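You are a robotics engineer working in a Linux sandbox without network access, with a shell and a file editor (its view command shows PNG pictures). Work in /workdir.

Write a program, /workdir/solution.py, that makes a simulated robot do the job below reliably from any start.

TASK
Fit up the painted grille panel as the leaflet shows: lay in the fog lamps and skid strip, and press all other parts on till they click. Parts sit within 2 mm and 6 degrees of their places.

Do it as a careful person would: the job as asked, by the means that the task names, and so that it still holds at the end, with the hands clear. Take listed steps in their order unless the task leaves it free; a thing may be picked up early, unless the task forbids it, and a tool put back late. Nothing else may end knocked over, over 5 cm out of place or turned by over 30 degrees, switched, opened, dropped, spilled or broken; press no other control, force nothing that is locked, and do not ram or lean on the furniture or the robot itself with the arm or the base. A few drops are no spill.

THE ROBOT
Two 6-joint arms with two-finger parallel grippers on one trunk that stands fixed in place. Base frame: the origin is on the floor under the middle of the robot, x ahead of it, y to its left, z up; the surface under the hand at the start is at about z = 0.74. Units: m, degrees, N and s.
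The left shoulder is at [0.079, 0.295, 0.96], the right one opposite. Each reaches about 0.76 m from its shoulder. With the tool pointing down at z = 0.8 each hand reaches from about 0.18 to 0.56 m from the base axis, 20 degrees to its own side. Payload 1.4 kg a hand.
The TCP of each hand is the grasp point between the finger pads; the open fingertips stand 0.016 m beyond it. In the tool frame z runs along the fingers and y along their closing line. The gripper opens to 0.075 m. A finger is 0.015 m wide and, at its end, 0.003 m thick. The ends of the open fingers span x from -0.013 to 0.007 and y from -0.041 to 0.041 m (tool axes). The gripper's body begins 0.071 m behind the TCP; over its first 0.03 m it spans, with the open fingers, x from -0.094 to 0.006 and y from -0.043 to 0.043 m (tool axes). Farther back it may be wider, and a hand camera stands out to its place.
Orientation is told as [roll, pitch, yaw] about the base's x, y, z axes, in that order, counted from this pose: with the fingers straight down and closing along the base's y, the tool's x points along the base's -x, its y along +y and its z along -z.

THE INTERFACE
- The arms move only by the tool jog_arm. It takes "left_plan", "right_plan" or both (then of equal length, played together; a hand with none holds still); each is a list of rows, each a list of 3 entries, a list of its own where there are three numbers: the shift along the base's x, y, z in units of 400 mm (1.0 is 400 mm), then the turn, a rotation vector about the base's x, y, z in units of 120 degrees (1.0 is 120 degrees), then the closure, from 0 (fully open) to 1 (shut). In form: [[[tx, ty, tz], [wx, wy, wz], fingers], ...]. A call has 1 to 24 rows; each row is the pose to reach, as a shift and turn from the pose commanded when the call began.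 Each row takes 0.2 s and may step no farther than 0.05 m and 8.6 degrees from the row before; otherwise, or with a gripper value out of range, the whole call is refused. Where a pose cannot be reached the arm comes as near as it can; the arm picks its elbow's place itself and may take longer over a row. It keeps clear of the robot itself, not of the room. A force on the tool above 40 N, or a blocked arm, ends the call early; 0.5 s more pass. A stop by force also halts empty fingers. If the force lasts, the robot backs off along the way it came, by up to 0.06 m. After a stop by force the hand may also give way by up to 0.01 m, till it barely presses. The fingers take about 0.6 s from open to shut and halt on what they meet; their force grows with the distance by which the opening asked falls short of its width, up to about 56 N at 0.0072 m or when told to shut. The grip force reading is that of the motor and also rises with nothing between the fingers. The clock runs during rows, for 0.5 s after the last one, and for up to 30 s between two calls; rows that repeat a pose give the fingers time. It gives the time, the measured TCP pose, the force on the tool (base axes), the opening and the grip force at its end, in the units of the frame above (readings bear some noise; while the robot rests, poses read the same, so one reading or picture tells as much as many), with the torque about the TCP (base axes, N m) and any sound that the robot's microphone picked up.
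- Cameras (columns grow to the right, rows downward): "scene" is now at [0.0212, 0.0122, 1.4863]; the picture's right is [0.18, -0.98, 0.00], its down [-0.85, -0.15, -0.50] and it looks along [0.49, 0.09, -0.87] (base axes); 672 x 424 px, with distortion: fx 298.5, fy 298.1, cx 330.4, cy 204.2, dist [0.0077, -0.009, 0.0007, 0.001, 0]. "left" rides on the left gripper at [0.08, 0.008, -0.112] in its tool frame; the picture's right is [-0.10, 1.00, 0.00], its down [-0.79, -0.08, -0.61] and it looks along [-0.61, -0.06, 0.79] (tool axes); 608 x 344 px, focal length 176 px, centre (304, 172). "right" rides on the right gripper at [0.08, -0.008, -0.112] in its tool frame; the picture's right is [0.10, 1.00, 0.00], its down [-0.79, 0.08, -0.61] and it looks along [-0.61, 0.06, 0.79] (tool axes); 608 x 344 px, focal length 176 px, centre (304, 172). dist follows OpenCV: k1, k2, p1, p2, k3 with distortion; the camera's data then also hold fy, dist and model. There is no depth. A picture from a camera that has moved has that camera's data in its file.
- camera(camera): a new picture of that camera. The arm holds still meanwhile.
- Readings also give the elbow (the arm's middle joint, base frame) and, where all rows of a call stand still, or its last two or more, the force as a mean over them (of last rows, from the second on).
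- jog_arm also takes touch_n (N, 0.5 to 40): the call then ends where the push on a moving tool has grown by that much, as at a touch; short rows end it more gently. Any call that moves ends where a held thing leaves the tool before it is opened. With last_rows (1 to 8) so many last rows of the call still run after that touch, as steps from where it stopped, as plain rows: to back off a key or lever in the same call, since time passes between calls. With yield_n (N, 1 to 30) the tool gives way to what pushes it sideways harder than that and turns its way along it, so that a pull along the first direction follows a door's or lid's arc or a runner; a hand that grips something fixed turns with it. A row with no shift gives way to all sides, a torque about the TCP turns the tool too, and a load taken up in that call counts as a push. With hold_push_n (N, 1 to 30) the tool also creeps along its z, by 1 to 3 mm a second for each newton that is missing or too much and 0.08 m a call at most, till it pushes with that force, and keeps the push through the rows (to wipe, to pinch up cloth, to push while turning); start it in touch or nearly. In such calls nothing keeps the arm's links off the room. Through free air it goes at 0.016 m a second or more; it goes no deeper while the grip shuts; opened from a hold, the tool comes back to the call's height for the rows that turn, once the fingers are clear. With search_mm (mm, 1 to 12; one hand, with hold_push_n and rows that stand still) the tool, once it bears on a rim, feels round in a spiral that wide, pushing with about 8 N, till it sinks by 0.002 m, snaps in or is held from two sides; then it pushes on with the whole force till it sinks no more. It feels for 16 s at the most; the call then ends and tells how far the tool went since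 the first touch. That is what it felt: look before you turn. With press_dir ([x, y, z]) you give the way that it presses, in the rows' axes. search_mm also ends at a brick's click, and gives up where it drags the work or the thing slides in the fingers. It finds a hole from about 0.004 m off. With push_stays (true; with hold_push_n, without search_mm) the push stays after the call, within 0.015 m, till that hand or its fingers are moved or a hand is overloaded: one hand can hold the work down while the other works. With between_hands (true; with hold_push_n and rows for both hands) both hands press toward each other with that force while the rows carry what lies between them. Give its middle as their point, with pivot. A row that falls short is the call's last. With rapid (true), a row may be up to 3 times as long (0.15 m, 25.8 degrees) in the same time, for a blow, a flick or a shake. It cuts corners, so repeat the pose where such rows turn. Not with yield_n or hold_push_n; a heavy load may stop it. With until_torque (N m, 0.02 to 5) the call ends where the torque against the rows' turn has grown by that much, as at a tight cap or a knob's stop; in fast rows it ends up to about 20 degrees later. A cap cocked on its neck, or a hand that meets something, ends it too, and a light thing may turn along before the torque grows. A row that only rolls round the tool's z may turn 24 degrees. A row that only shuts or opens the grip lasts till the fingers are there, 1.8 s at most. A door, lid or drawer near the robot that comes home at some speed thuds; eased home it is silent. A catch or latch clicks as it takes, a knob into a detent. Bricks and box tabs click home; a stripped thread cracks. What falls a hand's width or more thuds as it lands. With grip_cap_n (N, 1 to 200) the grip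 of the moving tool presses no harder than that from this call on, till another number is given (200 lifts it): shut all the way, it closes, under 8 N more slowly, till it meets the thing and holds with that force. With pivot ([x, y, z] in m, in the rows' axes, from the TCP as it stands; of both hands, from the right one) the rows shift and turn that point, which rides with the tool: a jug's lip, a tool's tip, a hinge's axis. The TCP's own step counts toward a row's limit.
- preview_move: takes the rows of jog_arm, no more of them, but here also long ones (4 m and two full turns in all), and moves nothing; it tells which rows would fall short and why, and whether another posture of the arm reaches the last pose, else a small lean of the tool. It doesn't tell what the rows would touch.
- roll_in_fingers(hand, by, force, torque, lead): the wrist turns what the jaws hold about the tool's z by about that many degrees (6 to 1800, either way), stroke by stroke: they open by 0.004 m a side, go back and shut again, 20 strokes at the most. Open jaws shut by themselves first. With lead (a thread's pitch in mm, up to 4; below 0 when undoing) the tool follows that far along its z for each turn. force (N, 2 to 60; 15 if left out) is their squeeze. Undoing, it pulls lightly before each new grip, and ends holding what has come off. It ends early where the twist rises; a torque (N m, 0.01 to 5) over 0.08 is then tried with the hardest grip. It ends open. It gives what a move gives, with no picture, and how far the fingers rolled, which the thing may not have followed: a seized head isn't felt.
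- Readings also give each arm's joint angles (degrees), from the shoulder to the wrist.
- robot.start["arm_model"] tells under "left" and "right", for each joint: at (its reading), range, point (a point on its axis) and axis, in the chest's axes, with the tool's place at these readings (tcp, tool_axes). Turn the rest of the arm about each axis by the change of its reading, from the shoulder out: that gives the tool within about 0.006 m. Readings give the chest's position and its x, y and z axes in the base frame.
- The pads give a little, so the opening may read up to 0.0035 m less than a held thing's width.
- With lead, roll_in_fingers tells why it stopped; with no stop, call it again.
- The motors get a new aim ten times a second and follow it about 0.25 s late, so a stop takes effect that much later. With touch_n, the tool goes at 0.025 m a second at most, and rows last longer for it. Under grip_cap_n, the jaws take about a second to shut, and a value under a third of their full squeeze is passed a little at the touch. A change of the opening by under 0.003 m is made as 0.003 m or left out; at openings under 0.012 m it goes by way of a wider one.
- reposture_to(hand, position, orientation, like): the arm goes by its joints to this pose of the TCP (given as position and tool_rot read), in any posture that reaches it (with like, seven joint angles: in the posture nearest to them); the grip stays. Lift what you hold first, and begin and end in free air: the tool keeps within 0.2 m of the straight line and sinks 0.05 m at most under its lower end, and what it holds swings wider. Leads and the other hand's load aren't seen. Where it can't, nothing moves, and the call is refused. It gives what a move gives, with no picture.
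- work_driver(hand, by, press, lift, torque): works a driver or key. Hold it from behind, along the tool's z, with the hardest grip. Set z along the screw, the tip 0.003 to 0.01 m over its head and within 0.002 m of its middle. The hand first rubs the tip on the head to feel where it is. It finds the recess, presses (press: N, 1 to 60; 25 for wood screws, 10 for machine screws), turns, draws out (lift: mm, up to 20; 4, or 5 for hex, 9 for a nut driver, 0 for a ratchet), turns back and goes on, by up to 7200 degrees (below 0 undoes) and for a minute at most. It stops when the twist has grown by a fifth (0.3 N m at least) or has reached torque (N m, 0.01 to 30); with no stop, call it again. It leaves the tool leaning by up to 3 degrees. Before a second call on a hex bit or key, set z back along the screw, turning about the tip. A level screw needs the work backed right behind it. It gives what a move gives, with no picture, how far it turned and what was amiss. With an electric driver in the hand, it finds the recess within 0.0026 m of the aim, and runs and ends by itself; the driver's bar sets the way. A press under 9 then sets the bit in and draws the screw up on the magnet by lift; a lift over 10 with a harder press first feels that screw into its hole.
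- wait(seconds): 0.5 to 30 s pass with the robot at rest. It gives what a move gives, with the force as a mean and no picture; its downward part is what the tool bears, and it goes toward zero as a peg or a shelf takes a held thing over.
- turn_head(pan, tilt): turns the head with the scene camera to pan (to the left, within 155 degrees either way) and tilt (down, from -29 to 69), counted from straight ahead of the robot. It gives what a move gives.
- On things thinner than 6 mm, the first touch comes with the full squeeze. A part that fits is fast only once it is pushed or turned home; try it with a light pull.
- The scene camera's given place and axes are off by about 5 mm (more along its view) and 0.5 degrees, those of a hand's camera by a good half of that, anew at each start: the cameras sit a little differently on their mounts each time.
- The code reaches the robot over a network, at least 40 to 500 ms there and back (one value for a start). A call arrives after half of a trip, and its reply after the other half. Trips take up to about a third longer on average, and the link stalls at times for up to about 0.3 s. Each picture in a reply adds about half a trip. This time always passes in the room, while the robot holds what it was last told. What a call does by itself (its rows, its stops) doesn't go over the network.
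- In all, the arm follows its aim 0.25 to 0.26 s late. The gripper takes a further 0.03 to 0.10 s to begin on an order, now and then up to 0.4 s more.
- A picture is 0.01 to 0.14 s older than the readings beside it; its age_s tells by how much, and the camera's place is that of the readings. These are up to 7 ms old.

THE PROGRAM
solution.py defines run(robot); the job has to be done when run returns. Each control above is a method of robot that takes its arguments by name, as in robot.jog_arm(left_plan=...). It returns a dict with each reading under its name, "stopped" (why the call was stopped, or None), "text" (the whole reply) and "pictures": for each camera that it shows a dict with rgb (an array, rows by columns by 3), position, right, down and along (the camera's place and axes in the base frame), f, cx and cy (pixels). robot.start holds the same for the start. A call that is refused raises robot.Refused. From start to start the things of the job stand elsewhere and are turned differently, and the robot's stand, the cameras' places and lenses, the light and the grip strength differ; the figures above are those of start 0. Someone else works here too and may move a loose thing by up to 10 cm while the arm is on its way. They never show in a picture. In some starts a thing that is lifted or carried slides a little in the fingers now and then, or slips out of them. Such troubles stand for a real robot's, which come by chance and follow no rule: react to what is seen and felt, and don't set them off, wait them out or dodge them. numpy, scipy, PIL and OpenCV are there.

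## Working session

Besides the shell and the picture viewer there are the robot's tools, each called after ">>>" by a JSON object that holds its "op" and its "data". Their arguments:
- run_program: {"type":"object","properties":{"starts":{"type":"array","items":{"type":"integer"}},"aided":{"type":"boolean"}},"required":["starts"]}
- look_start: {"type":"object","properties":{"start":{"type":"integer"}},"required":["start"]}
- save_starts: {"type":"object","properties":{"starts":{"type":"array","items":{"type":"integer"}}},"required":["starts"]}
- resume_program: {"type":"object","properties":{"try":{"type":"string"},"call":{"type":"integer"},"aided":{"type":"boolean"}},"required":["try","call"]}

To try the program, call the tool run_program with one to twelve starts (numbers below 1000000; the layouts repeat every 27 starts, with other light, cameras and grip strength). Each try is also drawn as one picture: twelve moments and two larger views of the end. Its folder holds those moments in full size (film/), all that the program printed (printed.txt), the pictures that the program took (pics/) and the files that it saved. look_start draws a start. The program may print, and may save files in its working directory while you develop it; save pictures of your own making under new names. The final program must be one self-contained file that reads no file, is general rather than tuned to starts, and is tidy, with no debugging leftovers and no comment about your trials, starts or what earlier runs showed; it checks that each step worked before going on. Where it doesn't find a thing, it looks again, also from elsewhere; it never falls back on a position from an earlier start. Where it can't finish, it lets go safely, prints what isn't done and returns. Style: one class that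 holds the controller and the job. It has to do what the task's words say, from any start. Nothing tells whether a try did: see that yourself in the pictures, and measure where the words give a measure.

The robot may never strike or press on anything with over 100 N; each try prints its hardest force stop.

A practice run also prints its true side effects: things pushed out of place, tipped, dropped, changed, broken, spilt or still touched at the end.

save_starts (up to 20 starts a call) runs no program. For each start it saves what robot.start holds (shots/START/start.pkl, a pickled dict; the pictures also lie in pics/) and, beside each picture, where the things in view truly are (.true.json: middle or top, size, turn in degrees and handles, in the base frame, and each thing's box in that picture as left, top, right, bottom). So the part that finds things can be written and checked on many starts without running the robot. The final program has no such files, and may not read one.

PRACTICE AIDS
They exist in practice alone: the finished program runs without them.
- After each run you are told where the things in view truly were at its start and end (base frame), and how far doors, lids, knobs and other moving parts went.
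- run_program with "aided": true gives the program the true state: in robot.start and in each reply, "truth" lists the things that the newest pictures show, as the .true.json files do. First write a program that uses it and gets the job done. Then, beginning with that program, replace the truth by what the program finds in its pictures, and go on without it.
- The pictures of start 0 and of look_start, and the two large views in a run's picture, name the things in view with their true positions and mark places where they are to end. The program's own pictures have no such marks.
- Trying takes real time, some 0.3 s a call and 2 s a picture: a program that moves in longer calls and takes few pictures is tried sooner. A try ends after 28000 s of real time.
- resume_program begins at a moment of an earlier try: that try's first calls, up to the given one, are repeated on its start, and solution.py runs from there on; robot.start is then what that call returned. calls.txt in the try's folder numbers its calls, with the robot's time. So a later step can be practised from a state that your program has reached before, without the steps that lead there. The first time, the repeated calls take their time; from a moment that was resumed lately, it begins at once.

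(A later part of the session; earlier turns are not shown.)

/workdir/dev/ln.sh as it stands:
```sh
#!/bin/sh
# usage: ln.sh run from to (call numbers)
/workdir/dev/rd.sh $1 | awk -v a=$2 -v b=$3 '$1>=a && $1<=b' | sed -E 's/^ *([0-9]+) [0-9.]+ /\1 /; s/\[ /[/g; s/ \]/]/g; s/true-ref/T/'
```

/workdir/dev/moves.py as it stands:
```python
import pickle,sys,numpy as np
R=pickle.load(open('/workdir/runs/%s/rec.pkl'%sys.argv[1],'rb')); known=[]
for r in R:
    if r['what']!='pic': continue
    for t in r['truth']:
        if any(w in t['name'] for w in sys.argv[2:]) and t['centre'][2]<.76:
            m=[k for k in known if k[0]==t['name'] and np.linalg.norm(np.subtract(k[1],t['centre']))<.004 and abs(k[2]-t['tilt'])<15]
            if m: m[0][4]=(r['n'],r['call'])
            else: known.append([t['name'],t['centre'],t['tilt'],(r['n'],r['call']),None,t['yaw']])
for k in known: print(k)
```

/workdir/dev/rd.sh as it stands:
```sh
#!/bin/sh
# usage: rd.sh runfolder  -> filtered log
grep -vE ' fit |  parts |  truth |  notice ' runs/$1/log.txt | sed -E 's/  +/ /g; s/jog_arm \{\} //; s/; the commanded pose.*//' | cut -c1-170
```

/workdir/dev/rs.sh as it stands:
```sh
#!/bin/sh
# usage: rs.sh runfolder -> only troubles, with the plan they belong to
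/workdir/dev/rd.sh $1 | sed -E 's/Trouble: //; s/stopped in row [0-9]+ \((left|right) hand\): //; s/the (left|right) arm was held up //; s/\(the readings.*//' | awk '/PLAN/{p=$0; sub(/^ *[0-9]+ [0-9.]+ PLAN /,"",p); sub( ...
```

>>> {"op": "run_program", "data": {"starts": [1012,1013,1014,1015,1016,1017,1018,1019,1020,1021,1022,1025], "aided": true}}

```text
start 1012: the program ran to its end; ended at 1750 s after 884 calls; force stops 1, the hardest at 40 N; side effects: none; picture: runs/030_start1012/film.png
truly, at the start (base frame, m): fog lamp middle [0.481, 0.292, 0.758], turned -177.0 degrees; fog lamp middle [0.67, 0.464, 0.758], turned 7.0 degrees; skid strip middle [0.421, -0.425, 0.746], turned 178.0 degrees; longest chrome slat middle [0.266, 0.289, 0.747], turned 93.0 degrees; long chrome slat middle [0.313, -0.129, 0.747], turned -98.0 degrees; short chrome slat middle [0.269, 0.044, 0.747], turned -100.0 degrees; shortest chrome slat middle [0.343, 0.092, 0.747], turned -70.0 degrees; lamp ring middle [0.643, 0.21, 0.749], turned 6.0 degrees; lamp ring middle [0.479, 0.469, 0.749], turned -46.0 degrees; running lamp middle [0.387, 0.268, 0.749], turned 16.0 degrees; running lamp middle [0.578, 0.315, 0.749], turned 79.0 degrees; parking sensor middle [0.365, -0.238, 0.75], turned -92.0 degrees; parking sensor middle [0.554, -0.512, 0.75], turned 80.0 degrees; radar cover middle [0.61, -0.277, 0.748], turned -154.0 degrees; front camera middle [0.494, -0.291, 0.751], turned -12.0 degrees; towing eye cover middle [0.625, -0.407, 0.748], turned -89.0 degrees
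truly, at the end (base frame, m): fog lamp middle [0.491, 0.186, 0.776], turned 91.0 degrees; fog lamp middle [0.474, -0.186, 0.776], turned -51.0 degrees; skid strip middle [0.395, 0.004, 0.777], turned -93.0 degrees; longest chrome slat middle [0.554, -0.003, 0.779], turned 87.0 degrees; long chrome slat middle [0.526, -0.002, 0.779], turned -93.0 degrees; short chrome slat middle [0.498, -0.001, 0.779], turned -93.0 degrees; shortest chrome slat middle [0.47, 0.0, 0.779], turned -93.0 degrees; lamp ring middle [0.474, -0.186, 0.783], turned -3.0 degrees; lamp ring middle [0.491, 0.186, 0.783], turned -115.0 degrees; running lamp middle [0.557, 0.185, 0.776], turned 87.0 degrees; running lamp middle [0.54, -0.191, 0.776], turned -93.0 degrees; parking sensor middle [0.441, -0.122, 0.772], turned -110.0 degrees; parking sensor middle [0.452, 0.125, 0.772], turned -178.0 degrees; radar cover middle [0.435, 0.062, 0.775], turned -93.0 degrees; front camera middle [0.433, 0.002, 0.775], turned 88.0 degrees; towing eye cover middle [0.43, -0.058, 0.775], turned -48.0 degrees

start 1013: the program ran to its end; ended at 2197 s after 1008 calls; force stops 0; side effects: none; picture: runs/030_start1013/film.png
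truly, at the start (base frame, m): fog lamp middle [0.443, 0.326, 0.758], turned 138.0 degrees; fog lamp middle [0.551, 0.454, 0.758], turned -140.0 degrees; skid strip middle [0.631, -0.465, 0.746], turned 161.0 degrees; longest chrome slat middle [0.295, 0.138, 0.747], turned -79.0 degrees; long chrome slat middle [0.25, 0.101, 0.747], turned -84.0 degrees; short chrome slat middle [0.332, -0.158, 0.747], turned -102.0 degrees; shortest chrome slat middle [0.343, 0.225, 0.747], turned 84.0 degrees; lamp ring middle [0.434, 0.489, 0.749], turned -122.0 degrees; lamp ring middle [0.342, 0.401, 0.749], turned -131.0 degrees; running lamp middle [0.595, 0.352, 0.749], turned 0.0 degrees; running lamp middle [0.237, 0.371, 0.749], turned -98.0 degrees; parking sensor middle [0.622, -0.302, 0.75], turned 60.0 degrees; parking sensor middle [0.378, -0.478, 0.75], turned -41.0 degrees; radar cover middle [0.47, -0.288, 0.748], turned 145.0 degrees; front camera middle [0.704, -0.202, 0.751], turned -66.0 degrees; towing eye cover middle [0.656, -0.102, 0.748], turned 175.0 degrees
truly, at the end (base frame, m): fog lamp middle [0.478, 0.195, 0.776], turned 71.0 degrees; fog lamp middle [0.514, -0.176, 0.776], turned 169.0 degrees; skid strip middle [0.409, 0.001, 0.777], turned -84.0 degrees; longest chrome slat middle [0.568, 0.016, 0.779], turned -84.0 degrees; long chrome slat middle [0.54, 0.014, 0.779], turned -84.0 degrees; short chrome slat middle [0.512, 0.011, 0.779], turned -84.0 degrees; shortest chrome slat middle [0.484, 0.008, 0.779], turned -85.0 degrees; lamp ring middle [0.514, -0.176, 0.783], turned 128.0 degrees; lamp ring middle [0.479, 0.194, 0.783], turned -21.0 degrees; running lamp middle [0.544, 0.203, 0.776], turned -84.0 degrees; running lamp middle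 [0.58, -0.171, 0.776], turned 95.0 degrees; parking sensor middle [0.449, 0.129, 0.772], turned 144.0 degrees; parking sensor middle [0.472, -0.118, 0.772], turned -86.0 degrees; radar cover middle [0.441, 0.064, 0.775], turned 95.0 degrees; front camera middle [0.447, 0.005, 0.775], turned 96.0 degrees; towing eye cover middle [0.452, -0.055, 0.775], turned -27.0 degrees

start 1014: the program ran to its end; ended at 1874 s after 946 calls; force stops 0; side effects: none; picture: runs/030_start1014/film.png
truly, at the start (base frame, m): fog lamp middle [0.48, 0.266, 0.758], turned 5.0 degrees; fog lamp middle [0.558, 0.471, 0.758], turned 21.0 degrees; skid strip middle [0.421, -0.467, 0.746], turned 3.0 degrees; longest chrome slat middle [0.216, 0.063, 0.747], turned 103.0 degrees; long chrome slat middle [0.331, -0.133, 0.747], turned -94.0 degrees; short chrome slat middle [0.276, -0.211, 0.747], turned 101.0 degrees; shortest chrome slat middle [0.291, 0.147, 0.747], turned -73.0 degrees; lamp ring middle [0.561, 0.365, 0.749], turned -132.0 degrees; lamp ring middle [0.599, 0.147, 0.749], turned -143.0 degrees; running lamp middle [0.327, 0.289, 0.749], turned -39.0 degrees; running lamp middle [0.233, 0.314, 0.749], turned 43.0 degrees; parking sensor middle [0.642, -0.077, 0.75], turned -99.0 degrees; parking sensor middle [0.517, -0.527, 0.75], turned -59.0 degrees; radar cover middle [0.452, -0.32, 0.748], turned -34.0 degrees; front camera middle [0.381, -0.28, 0.751], turned -117.0 degrees; towing eye cover middle [0.68, -0.329, 0.748], turned 170.0 degrees
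truly, at the end (base frame, m): fog lamp middle [0.444, 0.157, 0.776], turned 36.0 degrees; fog lamp middle [0.465, -0.215, 0.776], turned 3.0 degrees; skid strip middle [0.367, -0.034, 0.777], turned 93.0 degrees; longest chrome slat middle [0.527, -0.025, 0.779], turned 93.0 degrees; long chrome slat middle [0.499, -0.027, 0.779], turned -87.0 degrees; short chrome slat middle [0.471, -0.028, 0.779], turned 93.0 degrees; shortest chrome slat middle [0.443, -0.03, 0.779], turned -87.0 degrees; lamp ring middle [0.445, 0.157, 0.783], turned 45.0 degrees; lamp ring middle [0.466, -0.215, 0.783], turned -70.0 degrees; running lamp middle [0.51, 0.162, 0.776], turned -87.0 degrees; running lamp middle [0.532, -0.213, 0.776], turned 93.0 degrees; parking sensor middle [0.426, -0.155, 0.772], turned 19.0 degrees; parking sensor middle [0.412, 0.093, 0.772], turned 85.0 degrees; radar cover middle [0.402, 0.028, 0.775], turned 93.0 degrees; front camera middle [0.405, -0.032, 0.775], turned 94.0 degrees; towing eye cover middle [0.409, -0.092, 0.775], turned 123.0 degrees

start 1015: the program ran to its end; ended at 1835 s after 947 calls; force stops 0; side effects: none; picture: runs/030_start1015/film.png
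truly, at the start (base frame, m): fog lamp middle [0.472, 0.463, 0.758], turned 18.0 degrees; fog lamp middle [0.714, 0.333, 0.758], turned -36.0 degrees; skid strip middle [0.348, -0.435, 0.746], turned -5.0 degrees; longest chrome slat middle [0.263, 0.232, 0.747], turned -99.0 degrees; long chrome slat middle [0.26, -0.111, 0.747], turned 84.0 degrees; short chrome slat middle [0.21, -0.119, 0.747], turned -88.0 degrees; shortest chrome slat middle [0.323, 0.208, 0.747], turned -79.0 degrees; lamp ring middle [0.564, 0.329, 0.749], turned -18.0 degrees; lamp ring middle [0.368, 0.348, 0.749], turned -88.0 degrees; running lamp middle [0.649, 0.431, 0.749], turned -93.0 degrees; running lamp middle [0.465, 0.321, 0.749], turned 111.0 degrees; parking sensor middle [0.603, -0.139, 0.75], turned -3.0 degrees; parking sensor middle [0.376, -0.368, 0.75], turned -77.0 degrees; radar cover middle [0.544, -0.411, 0.748], turned -120.0 degrees; front camera middle [0.453, -0.291, 0.751], turned 139.0 degrees; towing eye cover middle [0.342, -0.531, 0.748], turned 23.0 degrees
truly, at the end (base frame, m): fog lamp middle [0.461, 0.179, 0.776], turned -93.0 degrees; fog lamp middle [0.428, -0.192, 0.776], turned -96.0 degrees; skid strip middle [0.357, 0.001, 0.777], turned 85.0 degrees; longest chrome slat middle [0.517, -0.013, 0.779], turned -95.0 degrees; long chrome slat middle [0.489, -0.011, 0.779], turned 85.0 degrees; short chrome slat middle [0.461, -0.008, 0.779], turned -95.0 degrees; shortest chrome slat middle [0.433, -0.006, 0.779], turned -95.0 degrees; lamp ring middle [0.461, 0.178, 0.783], turned -178.0 degrees; lamp ring middle [0.429, -0.192, 0.783], turned -180.0 degrees; running lamp middle [0.494, -0.2, 0.776], turned -95.0 degrees; running lamp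 middle [0.527, 0.175, 0.776], turned -95.0 degrees; parking sensor middle [0.42, 0.12, 0.772], turned 102.0 degrees; parking sensor middle [0.398, -0.127, 0.772], turned 176.0 degrees; radar cover middle [0.4, 0.057, 0.775], turned -95.0 degrees; front camera middle [0.395, -0.003, 0.775], turned 85.0 degrees; towing eye cover middle [0.39, -0.062, 0.775], turned 119.0 degrees

start 1016: the program ran to its end; ended at 1795 s after 915 calls; force stops 1, the hardest at 40 N; side effects: none; picture: runs/030_start1016/film.png
truly, at the start (base frame, m): fog lamp middle [0.328, 0.555, 0.758], turned 84.0 degrees; fog lamp middle [0.593, 0.334, 0.758], turned -137.0 degrees; skid strip middle [0.49, -0.37, 0.746], turned -174.0 degrees; longest chrome slat middle [0.298, 0.151, 0.747], turned -89.0 degrees; long chrome slat middle [0.34, 0.021, 0.747], turned -85.0 degrees; short chrome slat middle [0.262, -0.117, 0.747], turned -92.0 degrees; shortest chrome slat middle [0.357, 0.306, 0.747], turned -93.0 degrees; lamp ring middle [0.426, 0.369, 0.749], turned -143.0 degrees; lamp ring middle [0.54, 0.534, 0.749], turned 60.0 degrees; running lamp middle [0.364, 0.459, 0.749], turned -139.0 degrees; running lamp middle [0.429, 0.522, 0.749], turned -98.0 degrees; parking sensor middle [0.357, -0.182, 0.75], turned 148.0 degrees; parking sensor middle [0.443, -0.45, 0.75], turned 34.0 degrees; radar cover middle [0.45, -0.291, 0.748], turned 23.0 degrees; front camera middle [0.652, -0.159, 0.751], turned -12.0 degrees; towing eye cover middle [0.604, -0.253, 0.748], turned -176.0 degrees
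truly, at the end (base frame, m): fog lamp middle [0.499, 0.252, 0.776], turned 59.0 degrees; fog lamp middle [0.501, -0.119, 0.776], turned 102.0 degrees; skid strip middle [0.412, 0.066, 0.777], turned -90.0 degrees; longest chrome slat middle [0.572, 0.067, 0.779], turned 90.0 degrees; long chrome slat middle [0.544, 0.066, 0.779], turned 90.0 degrees; short chrome slat middle [0.516, 0.066, 0.779], turned -90.0 degrees; shortest chrome slat middle [0.488, 0.066, 0.779], turned 90.0 degrees; lamp ring middle [0.499, 0.252, 0.783], turned -17.0 degrees; lamp ring middle [0.501, -0.12, 0.783], turned 20.0 degrees; running lamp middle [0.565, 0.255, 0.776], turned -90.0 degrees; running lamp middle [0.567, -0.121, 0.776], turned -90.0 degrees; parking sensor middle [0.465, -0.058, 0.772], turned -119.0 degrees; parking sensor middle [0.464, 0.19, 0.772], turned -165.0 degrees; radar cover middle [0.45, 0.126, 0.775], turned 90.0 degrees; front camera middle [0.45, 0.066, 0.775], turned 91.0 degrees; towing eye cover middle [0.451, 0.006, 0.775], turned -176.0 degrees

start 1017: the program ran to its end; ended at 1856 s after 934 calls; force stops 0; side effects: none; picture: runs/030_start1017/film.png
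truly, at the start (base frame, m): fog lamp middle [0.205, 0.388, 0.758], turned 7.0 degrees; fog lamp middle [0.566, 0.428, 0.758], turned -76.0 degrees; skid strip middle [0.452, -0.365, 0.746], turned 2.0 degrees; longest chrome slat middle [0.205, 0.218, 0.747], turned -85.0 degrees; long chrome slat middle [0.259, -0.089, 0.747], turned -85.0 degrees; short chrome slat middle [0.181, 0.012, 0.747], turned 101.0 degrees; shortest chrome slat middle [0.261, 0.262, 0.747], turned 121.0 degrees; lamp ring middle [0.483, 0.435, 0.749], turned 18.0 degrees; lamp ring middle [0.428, 0.523, 0.749], turned 13.0 degrees; running lamp middle [0.3, 0.398, 0.749], turned -38.0 degrees; running lamp middle [0.265, 0.558, 0.749], turned -112.0 degrees; parking sensor middle [0.461, -0.31, 0.75], turned 106.0 degrees; parking sensor middle [0.278, -0.414, 0.75], turned 2.0 degrees; radar cover middle [0.623, -0.205, 0.748], turned -134.0 degrees; front camera middle [0.2, -0.141, 0.751], turned 110.0 degrees; towing eye cover middle [0.489, -0.184, 0.748], turned 80.0 degrees
truly, at the end (base frame, m): fog lamp middle [0.442, -0.087, 0.776], turned -142.0 degrees; fog lamp middle [0.409, 0.283, 0.776], turned -14.0 degrees; skid strip middle [0.338, 0.09, 0.777], turned 95.0 degrees; longest chrome slat middle [0.497, 0.105, 0.779], turned -85.0 degrees; long chrome slat middle [0.469, 0.102, 0.779], turned -85.0 degrees; short chrome slat middle [0.442, 0.1, 0.779], turned 95.0 degrees; shortest chrome slat middle [0.414, 0.097, 0.779], turned 95.0 degrees; lamp ring middle [0.408, 0.283, 0.783], turned 84.0 degrees; lamp ring middle [0.443, -0.087, 0.783], turned 83.0 degrees; running lamp middle [0.474, 0.291, 0.776], turned -85.0 degrees; running lamp middle [0.509, -0.083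, 0.776], turned 95.0 degrees; parking sensor middle [0.378, 0.218, 0.772], turned 178.0 degrees; parking sensor middle [0.401, -0.029, 0.772], turned 89.0 degrees; radar cover middle [0.37, 0.153, 0.775], turned -85.0 degrees; front camera middle [0.376, 0.093, 0.775], turned 95.0 degrees; towing eye cover middle [0.381, 0.034, 0.775], turned -39.0 degrees

start 1018: the program ran to its end; ended at 1846 s after 883 calls; force stops 0; side effects: none; picture: runs/030_start1018/film.png
truly, at the start (base frame, m): fog lamp middle [0.29, 0.223, 0.758], turned -10.0 degrees; fog lamp middle [0.31, 0.313, 0.758], turned 0.0 degrees; skid strip middle [0.407, -0.52, 0.746], turned 1.0 degrees; longest chrome slat middle [0.242, 0.027, 0.747], turned -94.0 degrees; long chrome slat middle [0.295, -0.239, 0.747], turned -87.0 degrees; short chrome slat middle [0.234, -0.229, 0.747], turned -92.0 degrees; shortest chrome slat middle [0.315, 0.079, 0.747], turned 103.0 degrees; lamp ring middle [0.449, 0.263, 0.749], turned -108.0 degrees; lamp ring middle [0.558, 0.237, 0.749], turned -163.0 degrees; running lamp middle [0.38, 0.367, 0.749], turned 106.0 degrees; running lamp middle [0.476, 0.392, 0.749], turned -1.0 degrees; radar cover middle [0.455, -0.403, 0.748], turned 104.0 degrees; front camera middle [0.427, -0.584, 0.751], turned 94.0 degrees; towing eye cover middle [0.297, -0.045, 0.748], turned -49.0 degrees; push rivet middle [0.353, -0.339, 0.746], turned -34.0 degrees; push rivet middle [0.386, -0.453, 0.746], turned 80.0 degrees
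truly, at the end (base frame, m): fog lamp middle [0.463, -0.269, 0.776], turned -63.0 degrees; fog lamp middle [0.458, 0.103, 0.776], turned -35.0 degrees; skid strip middle [0.373, -0.085, 0.777], turned 91.0 degrees; longest chrome slat middle [0.532, -0.083, 0.779], turned 91.0 degrees; long chrome slat middle [0.504, -0.083, 0.779], turned -89.0 degrees; short chrome slat middle [0.476, -0.084, 0.779], turned -89.0 degrees; shortest chrome slat middle [0.448, -0.084, 0.779], turned 91.0 degrees; lamp ring middle [0.458, 0.102, 0.783], turned 41.0 degrees; lamp ring middle [0.463, -0.27, 0.783], turned 71.0 degrees; running lamp middle [0.524, 0.105, 0.776], turned 91.0 degrees; running lamp middle [0.529, -0.271, 0.776], turned 91.0 degrees; parking sensor middle [0.423, 0.04, 0.772], turned -82.0 degrees; parking sensor middle [0.426, -0.208, 0.772], turned -24.0 degrees; radar cover middle [0.409, -0.024, 0.775], turned 91.0 degrees; front camera middle [0.41, -0.084, 0.775], turned 91.0 degrees; towing eye cover middle [0.411, -0.144, 0.775], turned -158.0 degrees

start 1019: the program ran to its end; ended at 2007 s after 901 calls; force stops 0; side effects: none; picture: runs/030_start1019/film.png
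truly, at the start (base frame, m): fog lamp middle [0.577, 0.399, 0.758], turned 17.0 degrees; fog lamp middle [0.697, 0.29, 0.758], turned 136.0 degrees; skid strip middle [0.623, -0.194, 0.746], turned -104.0 degrees; longest chrome slat middle [0.312, 0.16, 0.747], turned -92.0 degrees; long chrome slat middle [0.332, -0.12, 0.747], turned -93.0 degrees; short chrome slat middle [0.291, -0.119, 0.747], turned -97.0 degrees; shortest chrome slat middle [0.384, 0.216, 0.747], turned -80.0 degrees; lamp ring middle [0.386, 0.482, 0.749], turned -65.0 degrees; lamp ring middle [0.581, 0.266, 0.749], turned -108.0 degrees; running lamp middle [0.379, 0.084, 0.749], turned -175.0 degrees; running lamp middle [0.423, 0.365, 0.749], turned 108.0 degrees; parking sensor middle [0.422, -0.275, 0.75], turned 23.0 degrees; parking sensor middle [0.505, -0.299, 0.75], turned 152.0 degrees; radar cover middle [0.49, -0.402, 0.748], turned 69.0 degrees; front camera middle [0.327, -0.434, 0.751], turned 79.0 degrees; towing eye cover middle [0.58, -0.405, 0.748], turned 61.0 degrees
truly, at the end (base frame, m): fog lamp middle [0.536, 0.181, 0.776], turned -167.0 degrees; fog lamp middle [0.494, -0.188, 0.776], turned 85.0 degrees; skid strip middle [0.427, 0.007, 0.777], turned -97.0 degrees; longest chrome slat middle [0.586, -0.012, 0.779], turned -97.0 degrees; long chrome slat middle [0.558, -0.009, 0.779], turned -97.0 degrees; short chrome slat middle [0.53, -0.005, 0.779], turned -97.0 degrees; shortest chrome slat middle [0.503, -0.002, 0.779], turned -97.0 degrees; lamp ring middle [0.536, 0.181, 0.783], turned -95.0 degrees; lamp ring middle [0.493, -0.188, 0.783], turned -120.0 degrees; running lamp middle [0.559, -0.198, 0.776], turned -97.0 degrees; running lamp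 middle [0.602, 0.176, 0.776], turned 83.0 degrees; parking sensor middle [0.465, -0.123, 0.772], turned 107.0 degrees; parking sensor middle [0.493, 0.124, 0.772], turned 145.0 degrees; radar cover middle [0.472, 0.062, 0.775], turned 83.0 degrees; front camera middle [0.465, 0.002, 0.775], turned 84.0 degrees; towing eye cover middle [0.458, -0.057, 0.775], turned -30.0 degrees

start 1020: the program ran to its end; ended at 1867 s after 943 calls; force stops 0; side effects: none; picture: runs/030_start1020/film.png
truly, at the start (base frame, m): fog lamp middle [0.523, 0.491, 0.758], turned -163.0 degrees; fog lamp middle [0.586, 0.306, 0.758], turned 121.0 degrees; skid strip middle [0.503, -0.423, 0.746], turned -170.0 degrees; longest chrome slat middle [0.265, 0.175, 0.747], turned -82.0 degrees; long chrome slat middle [0.36, -0.095, 0.747], turned -90.0 degrees; short chrome slat middle [0.231, 0.102, 0.747], turned -88.0 degrees; shortest chrome slat middle [0.326, 0.114, 0.747], turned -84.0 degrees; lamp ring middle [0.607, 0.404, 0.749], turned -91.0 degrees; lamp ring middle [0.364, 0.496, 0.749], turned 35.0 degrees; running lamp middle [0.264, 0.343, 0.749], turned -143.0 degrees; running lamp middle [0.423, 0.397, 0.749], turned -95.0 degrees; parking sensor middle [0.596, 0.145, 0.75], turned 77.0 degrees; parking sensor middle [0.689, -0.169, 0.75], turned 36.0 degrees; radar cover middle [0.311, -0.207, 0.748], turned 77.0 degrees; front camera middle [0.633, -0.008, 0.751], turned -158.0 degrees; towing eye cover middle [0.612, -0.065, 0.748], turned 42.0 degrees
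truly, at the end (base frame, m): fog lamp middle [0.448, 0.245, 0.776], turned -48.0 degrees; fog lamp middle [0.49, -0.125, 0.776], turned 60.0 degrees; skid strip middle [0.382, 0.05, 0.777], turned -84.0 degrees; longest chrome slat middle [0.54, 0.068, 0.779], turned -84.0 degrees; long chrome slat middle [0.513, 0.065, 0.779], turned -84.0 degrees; short chrome slat middle [0.485, 0.062, 0.779], turned -84.0 degrees; shortest chrome slat middle [0.457, 0.058, 0.779], turned -83.0 degrees; lamp ring middle [0.49, -0.125, 0.783], turned -96.0 degrees; lamp ring middle [0.448, 0.245, 0.783], turned 143.0 degrees; running lamp middle [0.556, -0.12, 0.776], turned -84.0 degrees; running lamp middle [0.513, 0.254, 0.776], turned -84.0 degrees; parking sensor middle [0.419, 0.179, 0.772], turned 166.0 degrees; parking sensor middle [0.447, -0.067, 0.772], turned 83.0 degrees; radar cover middle [0.413, 0.114, 0.775], turned 96.0 degrees; front camera middle [0.419, 0.054, 0.775], turned 96.0 degrees; towing eye cover middle [0.426, -0.005, 0.775], turned 79.0 degrees

start 1021: the program ran to its end; ended at 1048 s after 455 calls; force stops 0; side effects: none; picture: runs/030_start1021/film.png
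truly, at the start (base frame, m): fog lamp middle [0.619, 0.261, 0.758], turned -122.0 degrees; fog lamp middle [0.735, 0.225, 0.758], turned 125.0 degrees; skid strip middle [0.672, -0.553, 0.746], turned -8.0 degrees; longest chrome slat middle [0.368, 0.023, 0.747], turned -92.0 degrees; long chrome slat middle [0.462, -0.066, 0.747], turned 93.0 degrees; short chrome slat middle [0.379, -0.233, 0.747], turned -88.0 degrees; shortest chrome slat middle [0.419, -0.092, 0.747], turned 97.0 degrees; lamp ring middle [0.759, 0.114, 0.749], turned -134.0 degrees; lamp ring middle [0.704, 0.359, 0.749], turned -141.0 degrees; running lamp middle [0.465, 0.258, 0.749], turned -176.0 degrees; running lamp middle [0.414, 0.191, 0.749], turned -113.0 degrees; parking sensor middle [0.615, -0.425, 0.75], turned -18.0 degrees; parking sensor middle [0.418, -0.258, 0.75], turned -92.0 degrees; radar cover middle [0.384, -0.527, 0.748], turned 94.0 degrees; front camera middle [0.539, -0.424, 0.751], turned 180.0 degrees; towing eye cover middle [0.34, -0.282, 0.748], turned 103.0 degrees
truly, at the end (base frame, m): fog lamp middle [0.579, 0.098, 0.776], turned -150.0 degrees; fog lamp middle [0.818, 0.217, 0.758], turned 126.0 degrees; skid strip middle [0.672, -0.553, 0.746], turned -8.0 degrees; longest chrome slat middle [0.656, -0.085, 0.779], turned -88.0 degrees; long chrome slat middle [0.628, -0.086, 0.779], turned -88.0 degrees; short chrome slat middle [0.6, -0.087, 0.779], turned 92.0 degrees; shortest chrome slat middle [0.572, -0.087, 0.779], turned -88.0 degrees; lamp ring middle [0.53, 0.203, 0.749], turned 161.0 degrees; lamp ring middle [0.704, 0.359, 0.749], turned -141.0 degrees; running lamp middle [0.465, 0.258, 0.749], turned -176.0 degrees; running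 lamp middle [0.414, 0.191, 0.749], turned -113.0 degrees; parking sensor middle [0.615, -0.425, 0.75], turned -18.0 degrees; parking sensor middle [0.418, -0.258, 0.75], turned -92.0 degrees; radar cover middle [0.384, -0.527, 0.748], turned 94.0 degrees; front camera middle [0.539, -0.424, 0.751], turned 180.0 degrees; towing eye cover middle [0.34, -0.282, 0.748], turned 103.0 degrees

start 1022: the program ran to its end; ended at 1898 s after 918 calls; force stops 0; side effects: none; picture: runs/030_start1022/film.png
truly, at the start (base frame, m): fog lamp middle [0.662, 0.241, 0.758], turned 6.0 degrees; fog lamp middle [0.649, 0.079, 0.758], turned -46.0 degrees; skid strip middle [0.546, -0.439, 0.746], turned 0.0 degrees; longest chrome slat middle [0.271, 0.142, 0.747], turned -95.0 degrees; long chrome slat middle [0.506, -0.222, 0.747], turned 176.0 degrees; short chrome slat middle [0.284, -0.102, 0.747], turned -93.0 degrees; shortest chrome slat middle [0.336, 0.182, 0.747], turned 65.0 degrees; lamp ring middle [0.548, 0.33, 0.749], turned -98.0 degrees; lamp ring middle [0.531, 0.479, 0.749], turned 153.0 degrees; running lamp middle [0.607, 0.419, 0.749], turned 101.0 degrees; running lamp middle [0.359, 0.362, 0.749], turned -48.0 degrees; parking sensor middle [0.367, -0.108, 0.75], turned -148.0 degrees; parking sensor middle [0.647, -0.168, 0.75], turned 12.0 degrees; radar cover middle [0.592, -0.289, 0.748], turned 37.0 degrees; front camera middle [0.712, -0.169, 0.751], turned 67.0 degrees; towing eye cover middle [0.347, -0.171, 0.748], turned 36.0 degrees
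truly, at the end (base frame, m): fog lamp middle [0.51, 0.212, 0.776], turned -52.0 degrees; fog lamp middle [0.49, -0.159, 0.776], turned -60.0 degrees; skid strip middle [0.412, 0.031, 0.777], turned 87.0 degrees; longest chrome slat middle [0.572, 0.022, 0.779], turned -93.0 degrees; long chrome slat middle [0.544, 0.024, 0.779], turned -93.0 degrees; short chrome slat middle [0.516, 0.025, 0.779], turned -93.0 degrees; shortest chrome slat middle [0.488, 0.027, 0.779], turned 87.0 degrees; lamp ring middle [0.51, 0.212, 0.783], turned -96.0 degrees; lamp ring middle [0.49, -0.159, 0.783], turned 155.0 degrees; running lamp middle [0.556, -0.165, 0.776], turned -93.0 degrees; running lamp middle [0.576, 0.211, 0.776], turned -93.0 degrees; parking sensor middle [0.471, 0.152, 0.772], turned 164.0 degrees; parking sensor middle [0.457, -0.096, 0.772], turned 137.0 degrees; radar cover middle [0.453, 0.089, 0.775], turned 86.0 degrees; front camera middle [0.45, 0.029, 0.775], turned 87.0 degrees; towing eye cover middle [0.447, -0.031, 0.775], turned -174.0 degrees

start 1025: the program ran to its end; ended at 3392 s after 1571 calls; force stops 1, the hardest at 111 N; side effects: none; picture: runs/030_start1025/film.png
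truly, at the start (base frame, m): fog lamp middle [0.646, 0.175, 0.758], turned 99.0 degrees; fog lamp middle [0.692, 0.305, 0.758], turned 106.0 degrees; skid strip middle [0.581, -0.487, 0.746], turned -100.0 degrees; longest chrome slat middle [0.334, 0.155, 0.747], turned -89.0 degrees; long chrome slat middle [0.342, -0.19, 0.747], turned -90.0 degrees; short chrome slat middle [0.284, -0.181, 0.747], turned -107.0 degrees; shortest chrome slat middle [0.372, 0.125, 0.747], turned -91.0 degrees; lamp ring middle [0.563, 0.243, 0.749], turned -85.0 degrees; lamp ring middle [0.55, 0.363, 0.749], turned -78.0 degrees; running lamp middle [0.457, 0.241, 0.749], turned -133.0 degrees; running lamp middle [0.388, 0.275, 0.749], turned -109.0 degrees; parking sensor middle [0.641, -0.076, 0.75], turned 21.0 degrees; radar cover middle [0.51, -0.418, 0.748], turned -4.0 degrees; front camera middle [0.31, -0.544, 0.751], turned 91.0 degrees; towing eye cover middle [0.431, -0.611, 0.748], turned 126.0 degrees; push rivet middle [0.475, -0.352, 0.746], turned -55.0 degrees
truly, at the end (base frame, m): fog lamp middle [0.525, 0.108, 0.776], turned 114.0 degrees; fog lamp middle [0.506, -0.264, 0.776], turned -36.0 degrees; skid strip middle [0.428, -0.073, 0.777], turned 87.0 degrees; longest chrome slat middle [0.588, -0.082, 0.779], turned -93.0 degrees; long chrome slat middle [0.56, -0.08, 0.779], turned 87.0 degrees; short chrome slat middle [0.532, -0.079, 0.779], turned 87.0 degrees; shortest chrome slat middle [0.504, -0.077, 0.779], turned -93.0 degrees; lamp ring middle [0.507, -0.264, 0.783], turned -15.0 degrees; lamp ring middle [0.525, 0.108, 0.783], turned -99.0 degrees; running lamp middle [0.572, -0.269, 0.776], turned 87.0 degrees; running lamp middle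 [0.591, 0.106, 0.776], turned -93.0 degrees; parking sensor middle [0.474, -0.2, 0.772], turned -58.0 degrees; parking sensor middle [0.486, 0.048, 0.772], turned 6.0 degrees; radar cover middle [0.469, -0.016, 0.775], turned 87.0 degrees; front camera middle [0.466, -0.076, 0.775], turned 87.0 degrees; towing eye cover middle [0.463, -0.135, 0.775], turned 52.0 degrees
```

```bash
cd /workdir && for s in 1012 1013 1014 1015 1016 1017 1018 1019 1020 1021 1022 1025; do echo "== $s"; dev/rs.sh 030_start$s; done
```

```text
== 1012
 724 1452.2 (the force on the tool passed its limit at 40 N  <sight #178> rivet right cost 15 at [ 278. -102.4] [ 0 -35 75] -> [ 0 40 132] w16 seat #177 
 884 1749.9 END fitted 20 clicks 17 fails 1 real 1296 cpu 84
== 1013
 363 818.2 the lamp ring doesn't go in. <at #97> ring left cost 0 at [435. 487.5] [ 0 4 137] -> [0 4 5] w57 seat #72
1008 2196.7 END fitted 20 clicks 17 fails 1 real 1667 cpu 103
== 1014
 901 1784.0 the push rivet doesn't go in. <at #225> rivet right cost 14 at [ 432.7 -358.4] [ 0 -39 20] -> [ 0 36 154] w16 seat #206 
 946 1873.5 END fitted 20 clicks 17 fails 1 real 1592 cpu 98
== 1015
 421 813.9 the running lamp isn't where it was seen. <sight #103> run right cost 1 at [277.5 94.5] [ 0 8 -36] -> [ 0 8 -95] w16 seat #102
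 947 1834.8 END fitted 20 clicks 17 fails 2 real 1346 cpu 92
== 1016
 263 527.9 (the held thing left the tool <picked #67> fog left cost 12 at [601.5 330. ] [ 0 -36 58] -> [ 0 -36 -45] w48 seat #65
 846 1656.8 (the force on the tool passed its limit at 40 N  <at #205> rivet right cost 49 at [ 503.9 -186.6] [ 0 -1 -38] -> [ 0 -1 81] w16 STOP [322.1 -23.8] #202 
 915 1795.2 END fitted 20 clicks 17 fails 3 real 1351 cpu 97
== 1017
 45 123.8 LOOKROUND longest chrome slat
 179 402.8 the short chrome slat isn't where it was seen. <sight #45> s2 left cost 1 at [303. 474.] [ 0 8 -10] -> [ 0 8 -85] w12 seat #44
 934 1855.4 END fitted 20 clicks 17 fails 1 real 1391 cpu 98
== 1018
 490 1047.9 LOOKROUND parking sensor
 883 1845.6 END fitted 20 clicks 17 fails 1 real 1380 cpu 99
== 1019
 315 724.9 the lamp ring isn't where it was seen. <sight #82> ring left cost 34 at [579. 267.] [ 0 4 107] -> [0 4 0] w57 STOP [345.4 -16. ] #81
 901 2005.9 END fitted 20 clicks 17 fails 1 real 1437 cpu 95
== 1020
 119 295.4 LOOKROUND long chrome slat
 669 1343.5 the radar cover isn't where it was seen. <sight #156> radar left cost 7 at [ 310.5 -213. ] [ 0 -28 -102] -> [ 0 -28 -83] w24 seat #155
 943 1866.9 END fitted 20 clicks 17 fails 5 real 1338 cpu 101
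== 1021
 65 179.3 the fingers missed the lamp ring. <sight #18> ring left cost 439 at [759. 120.] [ 14 -54 -39] -> [ 14 -54 -96] w58 STOP [547.8 226.2] #16
 263 638.4 the long chrome slat isn't where it was seen. <sight #53> s3 right cost 41 at [339. 286.5] [ 0 -32 84] -> [-14 -31 99] w12 seat #52
 418 921.1 neither hand can get there. <inserted fog> fog left cost 5 at [621. 265.5] [ 0 -24 0] -> [ 0 -24 -28] w48 seat #85
 428 953.9 the fog lamp is out of reach. <plan> fog left cost inf at [819. 222.] [ 0 -60 141] -> [ 0 -60 -88] w48 seat #94
 430 961.9 neither hand can get there. <plan> 
 440 993.5 the fog lamp is out of reach. <plan> fog left cost inf at [819. 222.] [ 0 -60 3] -> [ 0 -60 -88] w48 seat #96
 444 1007.8 the fog lamp is out of reach. <plan> fog left cost inf at [817.5 222. ] [ 0 -60 -3] -> [ 0 -60 -88] w48 seat #97
 449 1027.8 the fog lamp is out of reach. <plan> fog left cost inf at [819. 222.] [ 0 -60 152] -> [ 0 -60 -88] w48 seat #98
 451 1035.8 Not done: fog lamp, lamp ring, lamp ring, running lamp, running lamp, parking sensor, parking sensor, towing eye cover, front camera, radar cover, skid  <plan> 
 455 1048.1 END fitted 5 clicks 4 fails 14 real 766 cpu 138
== 1022
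 702 1453.3 LOOKROUND skid strip
 918 1898.0 END fitted 20 clicks 17 fails 1 real 1365 cpu 89
== 1025
 742 1485.7 LOOKROUND radar cover
 774 1595.4 LOOKROUND radar cover
 778 1607.0 LOOKROUND radar cover
 906 1871.1 (the held thing left the tool <picked #218> rivet right cost 14 at [ 438.6 -486.9] [ 0 -39 45] -> [ 0 36 147] w16 seat #215 
1030 2093.4 the fingers missed the push rivet. <sight #248> rivet right cost 29 at [ 474.7 -429.2] [ 0 -43 -20] -> [ 0 32 -63] w16 seat #246 
1046 2128.3 the fingers missed the push rivet. <sight #252> rivet right cost 34 at [ 486.9 -450.1] [ 0 -47 -52] -> [ 0 28 -63] w16 seat #251 
1089 2235.6 the fingers missed the push rivet. <sight #261> rivet right cost 39 at [ 365.9 -106. ] [ 0 -51 9] -> [ 0 24 -63] w16 seat #259 
1219 2493.4 the push rivet didn't click. <press rivet> rivet left cost 15 at [288.8 104. ] [ 0 -35 -74] -> [ 0 40 -153] w16 seat #268 
1233 2520.2 the push rivet didn't click. <press rivet> 
1261 2572.9 the fingers missed the push rivet. <sight #300> rivet left cost 16 at [274.6 107.2] [ 0 -35 -109] -> [ 0 40 -153] w16 seat #298 
1310 2658.8 the push rivet didn't click. <press rivet> rivet left cost 19 at [272.4 99.5] [ 0 35 75] -> [ 0 -40 -48] w16 seat #301 
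1324 2681.1 (the force on the tool passed its limit at 111 N  <press rivet> 
1341 2709.8 the push rivet didn't click. <press rivet> 
1358 2741.4 LOOKROUND push rivet
1387 2839.0 no push rivet is in sight. <LOOKROUND push> 
1392 2848.7 LOOKROUND push rivet
1422 2948.7 no push rivet is in sight. <LOOKROUND push> 
1428 2960.0 LOOKROUND push rivet
1460 3066.2 no push rivet is in sight. <LOOKROUND push> 
1466 3077.9 LOOKROUND push rivet
1498 3179.7 no push rivet is in sight. <LOOKROUND push> 
1504 3191.8 LOOKROUND push rivet
1532 3275.0 no push rivet is in sight. <LOOKROUND push> 
1538 3290.2 LOOKROUND push rivet
1566 3378.1 no push rivet is in sight. <LOOKROUND push> 
1568 3382.1 Not done: push rivet <LOOKROUND push> 
1571 3392.2 END fitted 19 clicks 16 fails 23 real 2675 cpu 253
```

```bash
cd /workdir && python3 dev/moves.py 030_start1021 fog 2>&1 | tail -12; dev/ln.sh 030_start1021 1 130 | cut -c1-230 | head -70
```

```text
['fog lamp', [0.619, 0.261, 0.758], 0, (1, 6), (88, 405), -122.0]
['fog lamp', [0.735, 0.225, 0.758], 0, (1, 6), (18, 58), 125.0]
['fog lamp', [0.818, 0.217, 0.758], 0, (19, 70), (99, 455), 126.0]
6 SURVEY #1 {'rivet': -4} extra 0 block 1
51 PLAN ring left cost 439 at [759. 120.] [14 -54 -39] -> [14 -54 -96] w58 STOP [547.8 226.2] #16 T [0. -6. 0.2] yaw -134 tilt 0
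55 sight #17 [20.1 -0.7 17.1 0. 0.8 0.2] T [-2.7 -4.2 0.3] yaw -134 tilt 0
57 felt 11.8 True
58 sight #18 [1.7 1.6 -3.9 -0.2 1.2 0.] T [-2.8 -3.9 0.3] yaw -134 tilt 0
65 PRINT Trouble: the fingers missed the lamp ring.
72 PLAN ring left cost 214 at [766.5 145.5] [1 -56 -16] -> [1 -56 -90] w57 STOP [530.1 204.6] #20 T [-0.5 -5.5 0.2] yaw -123 tilt 0
76 sight #21 [14.9 -4. 13.6 -0.5 0.5 0.2] T [-3.8 -3.8 0.3] yaw -123 tilt 0
90 sight #22 [13.5 0.9 8.9 0. 0.1 0.1] T [-3.9 -3.8 0.3] yaw -123 tilt 0
109 picked #22 gap 54.0 grip [1.5 0. -0.5 -0.2 -0.1 0.3] T [-3.9 -3.7 0.3] yaw -123 tilt 0
112 #23 at [1.3 1.6 17.9 0.3 -0.4 -0.1] Fz -1 T [-2.1 -1.6 18.2] yaw 161 tilt 1
121 PLAN s3 right cost 182 at [465. -63.] [-3 1 93] -> [-3 1 66] w11 STOP [418.3 -643.1] #24 T [-3. -3. 0.] yaw 93 tilt 0
```

```bash
cd /workdir && dev/ln.sh 030_start1025 1100 1360 | cut -c1-200 | head -110
```

```text
1100 PLAN rivet right cost 45 at [330.5 -97.9] [0 -9 -32] -> [0 -9 76] w16 STOP [277.3 98.1] #264 
1106 sight #265 [8.6 0.1 23.6 0.1 0.1 -0.] 
1108 felt -0.9 True
1109 sight #266 [1. 0.7 -4.6 0. 0. -0.6] 
1114 picked #266 gap 15.1 grip [-0. -0. -3.8 -0. 0.1 0.] 
1117 #267 at [-20.1 -0.8 6.7 0.3 -0.2 -0.3] Fz 0 
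1126 PLAN rivet left cost 15 at [288.8 104.] [0 -35 -74] -> [0 40 -153] w16 seat #268 
1130 sight #269 [14. 1. 19.4 1.2 -0.2 2.1] 
1132 felt -0.1 True
1133 sight #270 [0.5 -0.5 -3.3 1.6 0.3 2.2] 
1139 picked #271 gap 14.3 grip [-1. 0.2 -0.5 0. 0.2 0.] 
1142 #272 at [-2.2 0.5 34.2 0.4 -0.4 0.1] Fz 0 
1144 #273 at [-0.9 -0.6 23.5 0. -0.2 0.] Fz 1 
1148 #274 at [2.8 -0.2 9.9 -0.1 -1.4 -0.1] Fz 2 
1150 #275 at [2.1 0.2 9.8 -0.1 -0.1 -0.2] Fz 5 
1154 #276 at [3.1 -0.3 9.9 -0.2 -1.2 -0.2] Fz 2 
1156 #277 at [2.2 0.7 9.8 0.1 -0.3 -0.3] Fz 4 
1160 #278 at [1.9 -0.1 10. -0.3 -1.4 -0.1] Fz 3 
1162 #279 at [1.7 -0.1 9.8 -0.2 -0.6 -0.2] Fz 5 
1166 #280 at [-3.2 -1.3 11.1 -0.1 -0.8 0.3] Fz 2 
1168 #281 at [-4.1 -0.8 10.9 -0.1 0.5 0.2] Fz 4 
1172 #282 at [3.7 -0.4 9.9 -0.4 -1.2 0.] Fz 3 
1174 #283 at [2.2 0.4 9.5 -0. -0.2 0.] Fz 4 
1178 #284 at [-3.9 0.8 11. -0.1 -1.1 0.2] Fz 2 
1180 #285 at [-5.1 1.4 10.9 0.1 0.1 0.1] Fz 4 
1184 #286 at [2.4 -0.1 9.7 -0.2 -1.4 -0.] Fz 2 
1186 #287 at [2. 0.1 9.6 -0.3 -0.3 -0.1] Fz 2 
1190 #288 at [1.9 -0.3 9.8 -0.5 -1.3 0.1] Fz 3 
1192 #289 at [1.5 -0.3 9.8 -0.6 -0.3 0.1] Fz 6 
1196 #290 at [-5.7 1.3 11. 0.1 -0.9 -0.1] Fz 4 
1198 #291 at [-6.4 1.7 10.9 0.3 0.4 -0.2] Fz 4 
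1202 #292 at [3.7 -0.4 9.9 -0.4 -1.2 -0.] Fz 2 
1204 #293 at [2.1 0.5 9.4 -0.1 -0.1 -0.] Fz 4 
1204 inserted rivet
1218 press rivet left L0/-0 [11, 18, 22, 27, 29, 33, 2] NOCLICK
1219 PRINT Trouble: the push rivet didn't click.
1232 press rivet left L0/0 [12, 18, 21, 27, 29, 33, 6] NOCLICK
1233 PRINT Trouble: the push rivet didn't click.
1240 TAKEBACK gap 15.1
1244 #297 at [62.9 -190.7 -1.4 47.8 -63.1 63.4] Fz 0 
1250 PLAN rivet left cost 16 at [274.6 107.2] [0 -35 -109] -> [0 40 -153] w16 seat #298 
1253 sight #299 [16.8 1.6 19.7 1.2 0.1 2.1] 
1255 felt -0.1 True
1256 sight #300 [1.5 1.8 -4.2 1.9 0.3 3.2] 
1261 PRINT Trouble: the fingers missed the push rivet.
1266 PLAN rivet left cost 19 at [272.4 99.5] [0 35 75] -> [0 -40 -48] w16 seat #301 
1269 sight #302 [-13.9 -4.7 20.5 -4.5 0.1 8.6] 
1271 felt 0.0 True
1272 sight #303 [1.2 1.6 -1.9 -1.1 -0.8 1.] 
1277 picked #304 gap 15.1 grip [-0.7 0. 0.1 0. -0.1 0.] 
1280 #305 at [0.2 2.1 35.1 -0.2 0.1 0.3] Fz 0 
1282 #306 at [0.6 0.3 25.2 -0.1 0.2 -0.1] Fz -1 
1286 #307 at [-9.8 1. 6.9 0.1 2.4 0.1] Fz 2 
1288 #308 at [-7.9 1.3 6.8 0.3 2. 0.] Fz 4 
1292 #309 at [-8.6 0.3 6.9 -0. 2.6 0.1] Fz 2 
1294 #310 at [-3.4 -0.1 5.3 -0. 1.6 -0.1] Fz 3 
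1294 inserted rivet
1309 press rivet left L14/0 [10, 19, 23, 26, 29, 33, 3] NOCLICK
1310 PRINT Trouble: the push rivet didn't click.
1324 F [1.1, 0.6, 1.3] w 0.0 stopped in row 4 (left hand): the force on the tool passed its limit at 111 N (the readings are from after the stop)
1324 PRINT Trouble: the left arm was held up (stopped in row 4 (left hand): the force on the tool passed its limit at 111 N (the readings are from after the stop)
1340 press rivet left L13/-0 [12, 19, 23, 27, 29, 33, 3] NOCLICK
1341 PRINT Trouble: the push rivet didn't click.
1352 TAKEBACK gap 0.0
1358 SURVEY #315 {'rivet': -1} extra 0 block 1
1358 LOOKROUND push rivet
```

```bash
cd /workdir && cat dev/pics.py; python3 dev/pics.py 030_start1025:271,273,274,293,294,295,304,306,310,311,312,313
```

```text
import sys,cv2,numpy as np,os
# usage: pics.py run:n[,n] ...
ims=[]; C=int(os.environ.get('C',2)); Z=float(os.environ.get('Z',1))
for a in sys.argv[1:]:
    r,ns=a.split(':')
    for n in map(int,ns.split(',')):
        im=cv2.imread('/workdir/runs/%s/i%03d.jpg'%(r,n))
        if os.environ.get('B'): x0,y0,x1,y1=map(int,os.environ['B'].split(',')); im=im[y0:y1,x0:x1]
        im=cv2.resize(im,None,fx=Z,fy=Z,interpolation=cv2.INTER_CUBIC if Z>1 else cv2.INTER_AREA); cv2.putText(im,'%s #%d'%(r[9:],n),(3,14),0,.5,(0,255,255),1,cv2.LINE_AA); ims.append(im)
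h,w=max(i.shape[0] for i in ims),max(i.shape[1] for i in ims)
ims=[cv2.copyMakeBorder(i,0,h-i.shape[0],0,w-i.shape[1],0) for i in ims]; ims+=[0*ims[0]]*(-len(ims)%C)
os.system('rm -f /workdir/v/a.png'); cv2.imwrite('/workdir/v/a.png',np.vstack([np.hstack(ims[i:i+C]) for i in range(0,len(ims),C)]))
```

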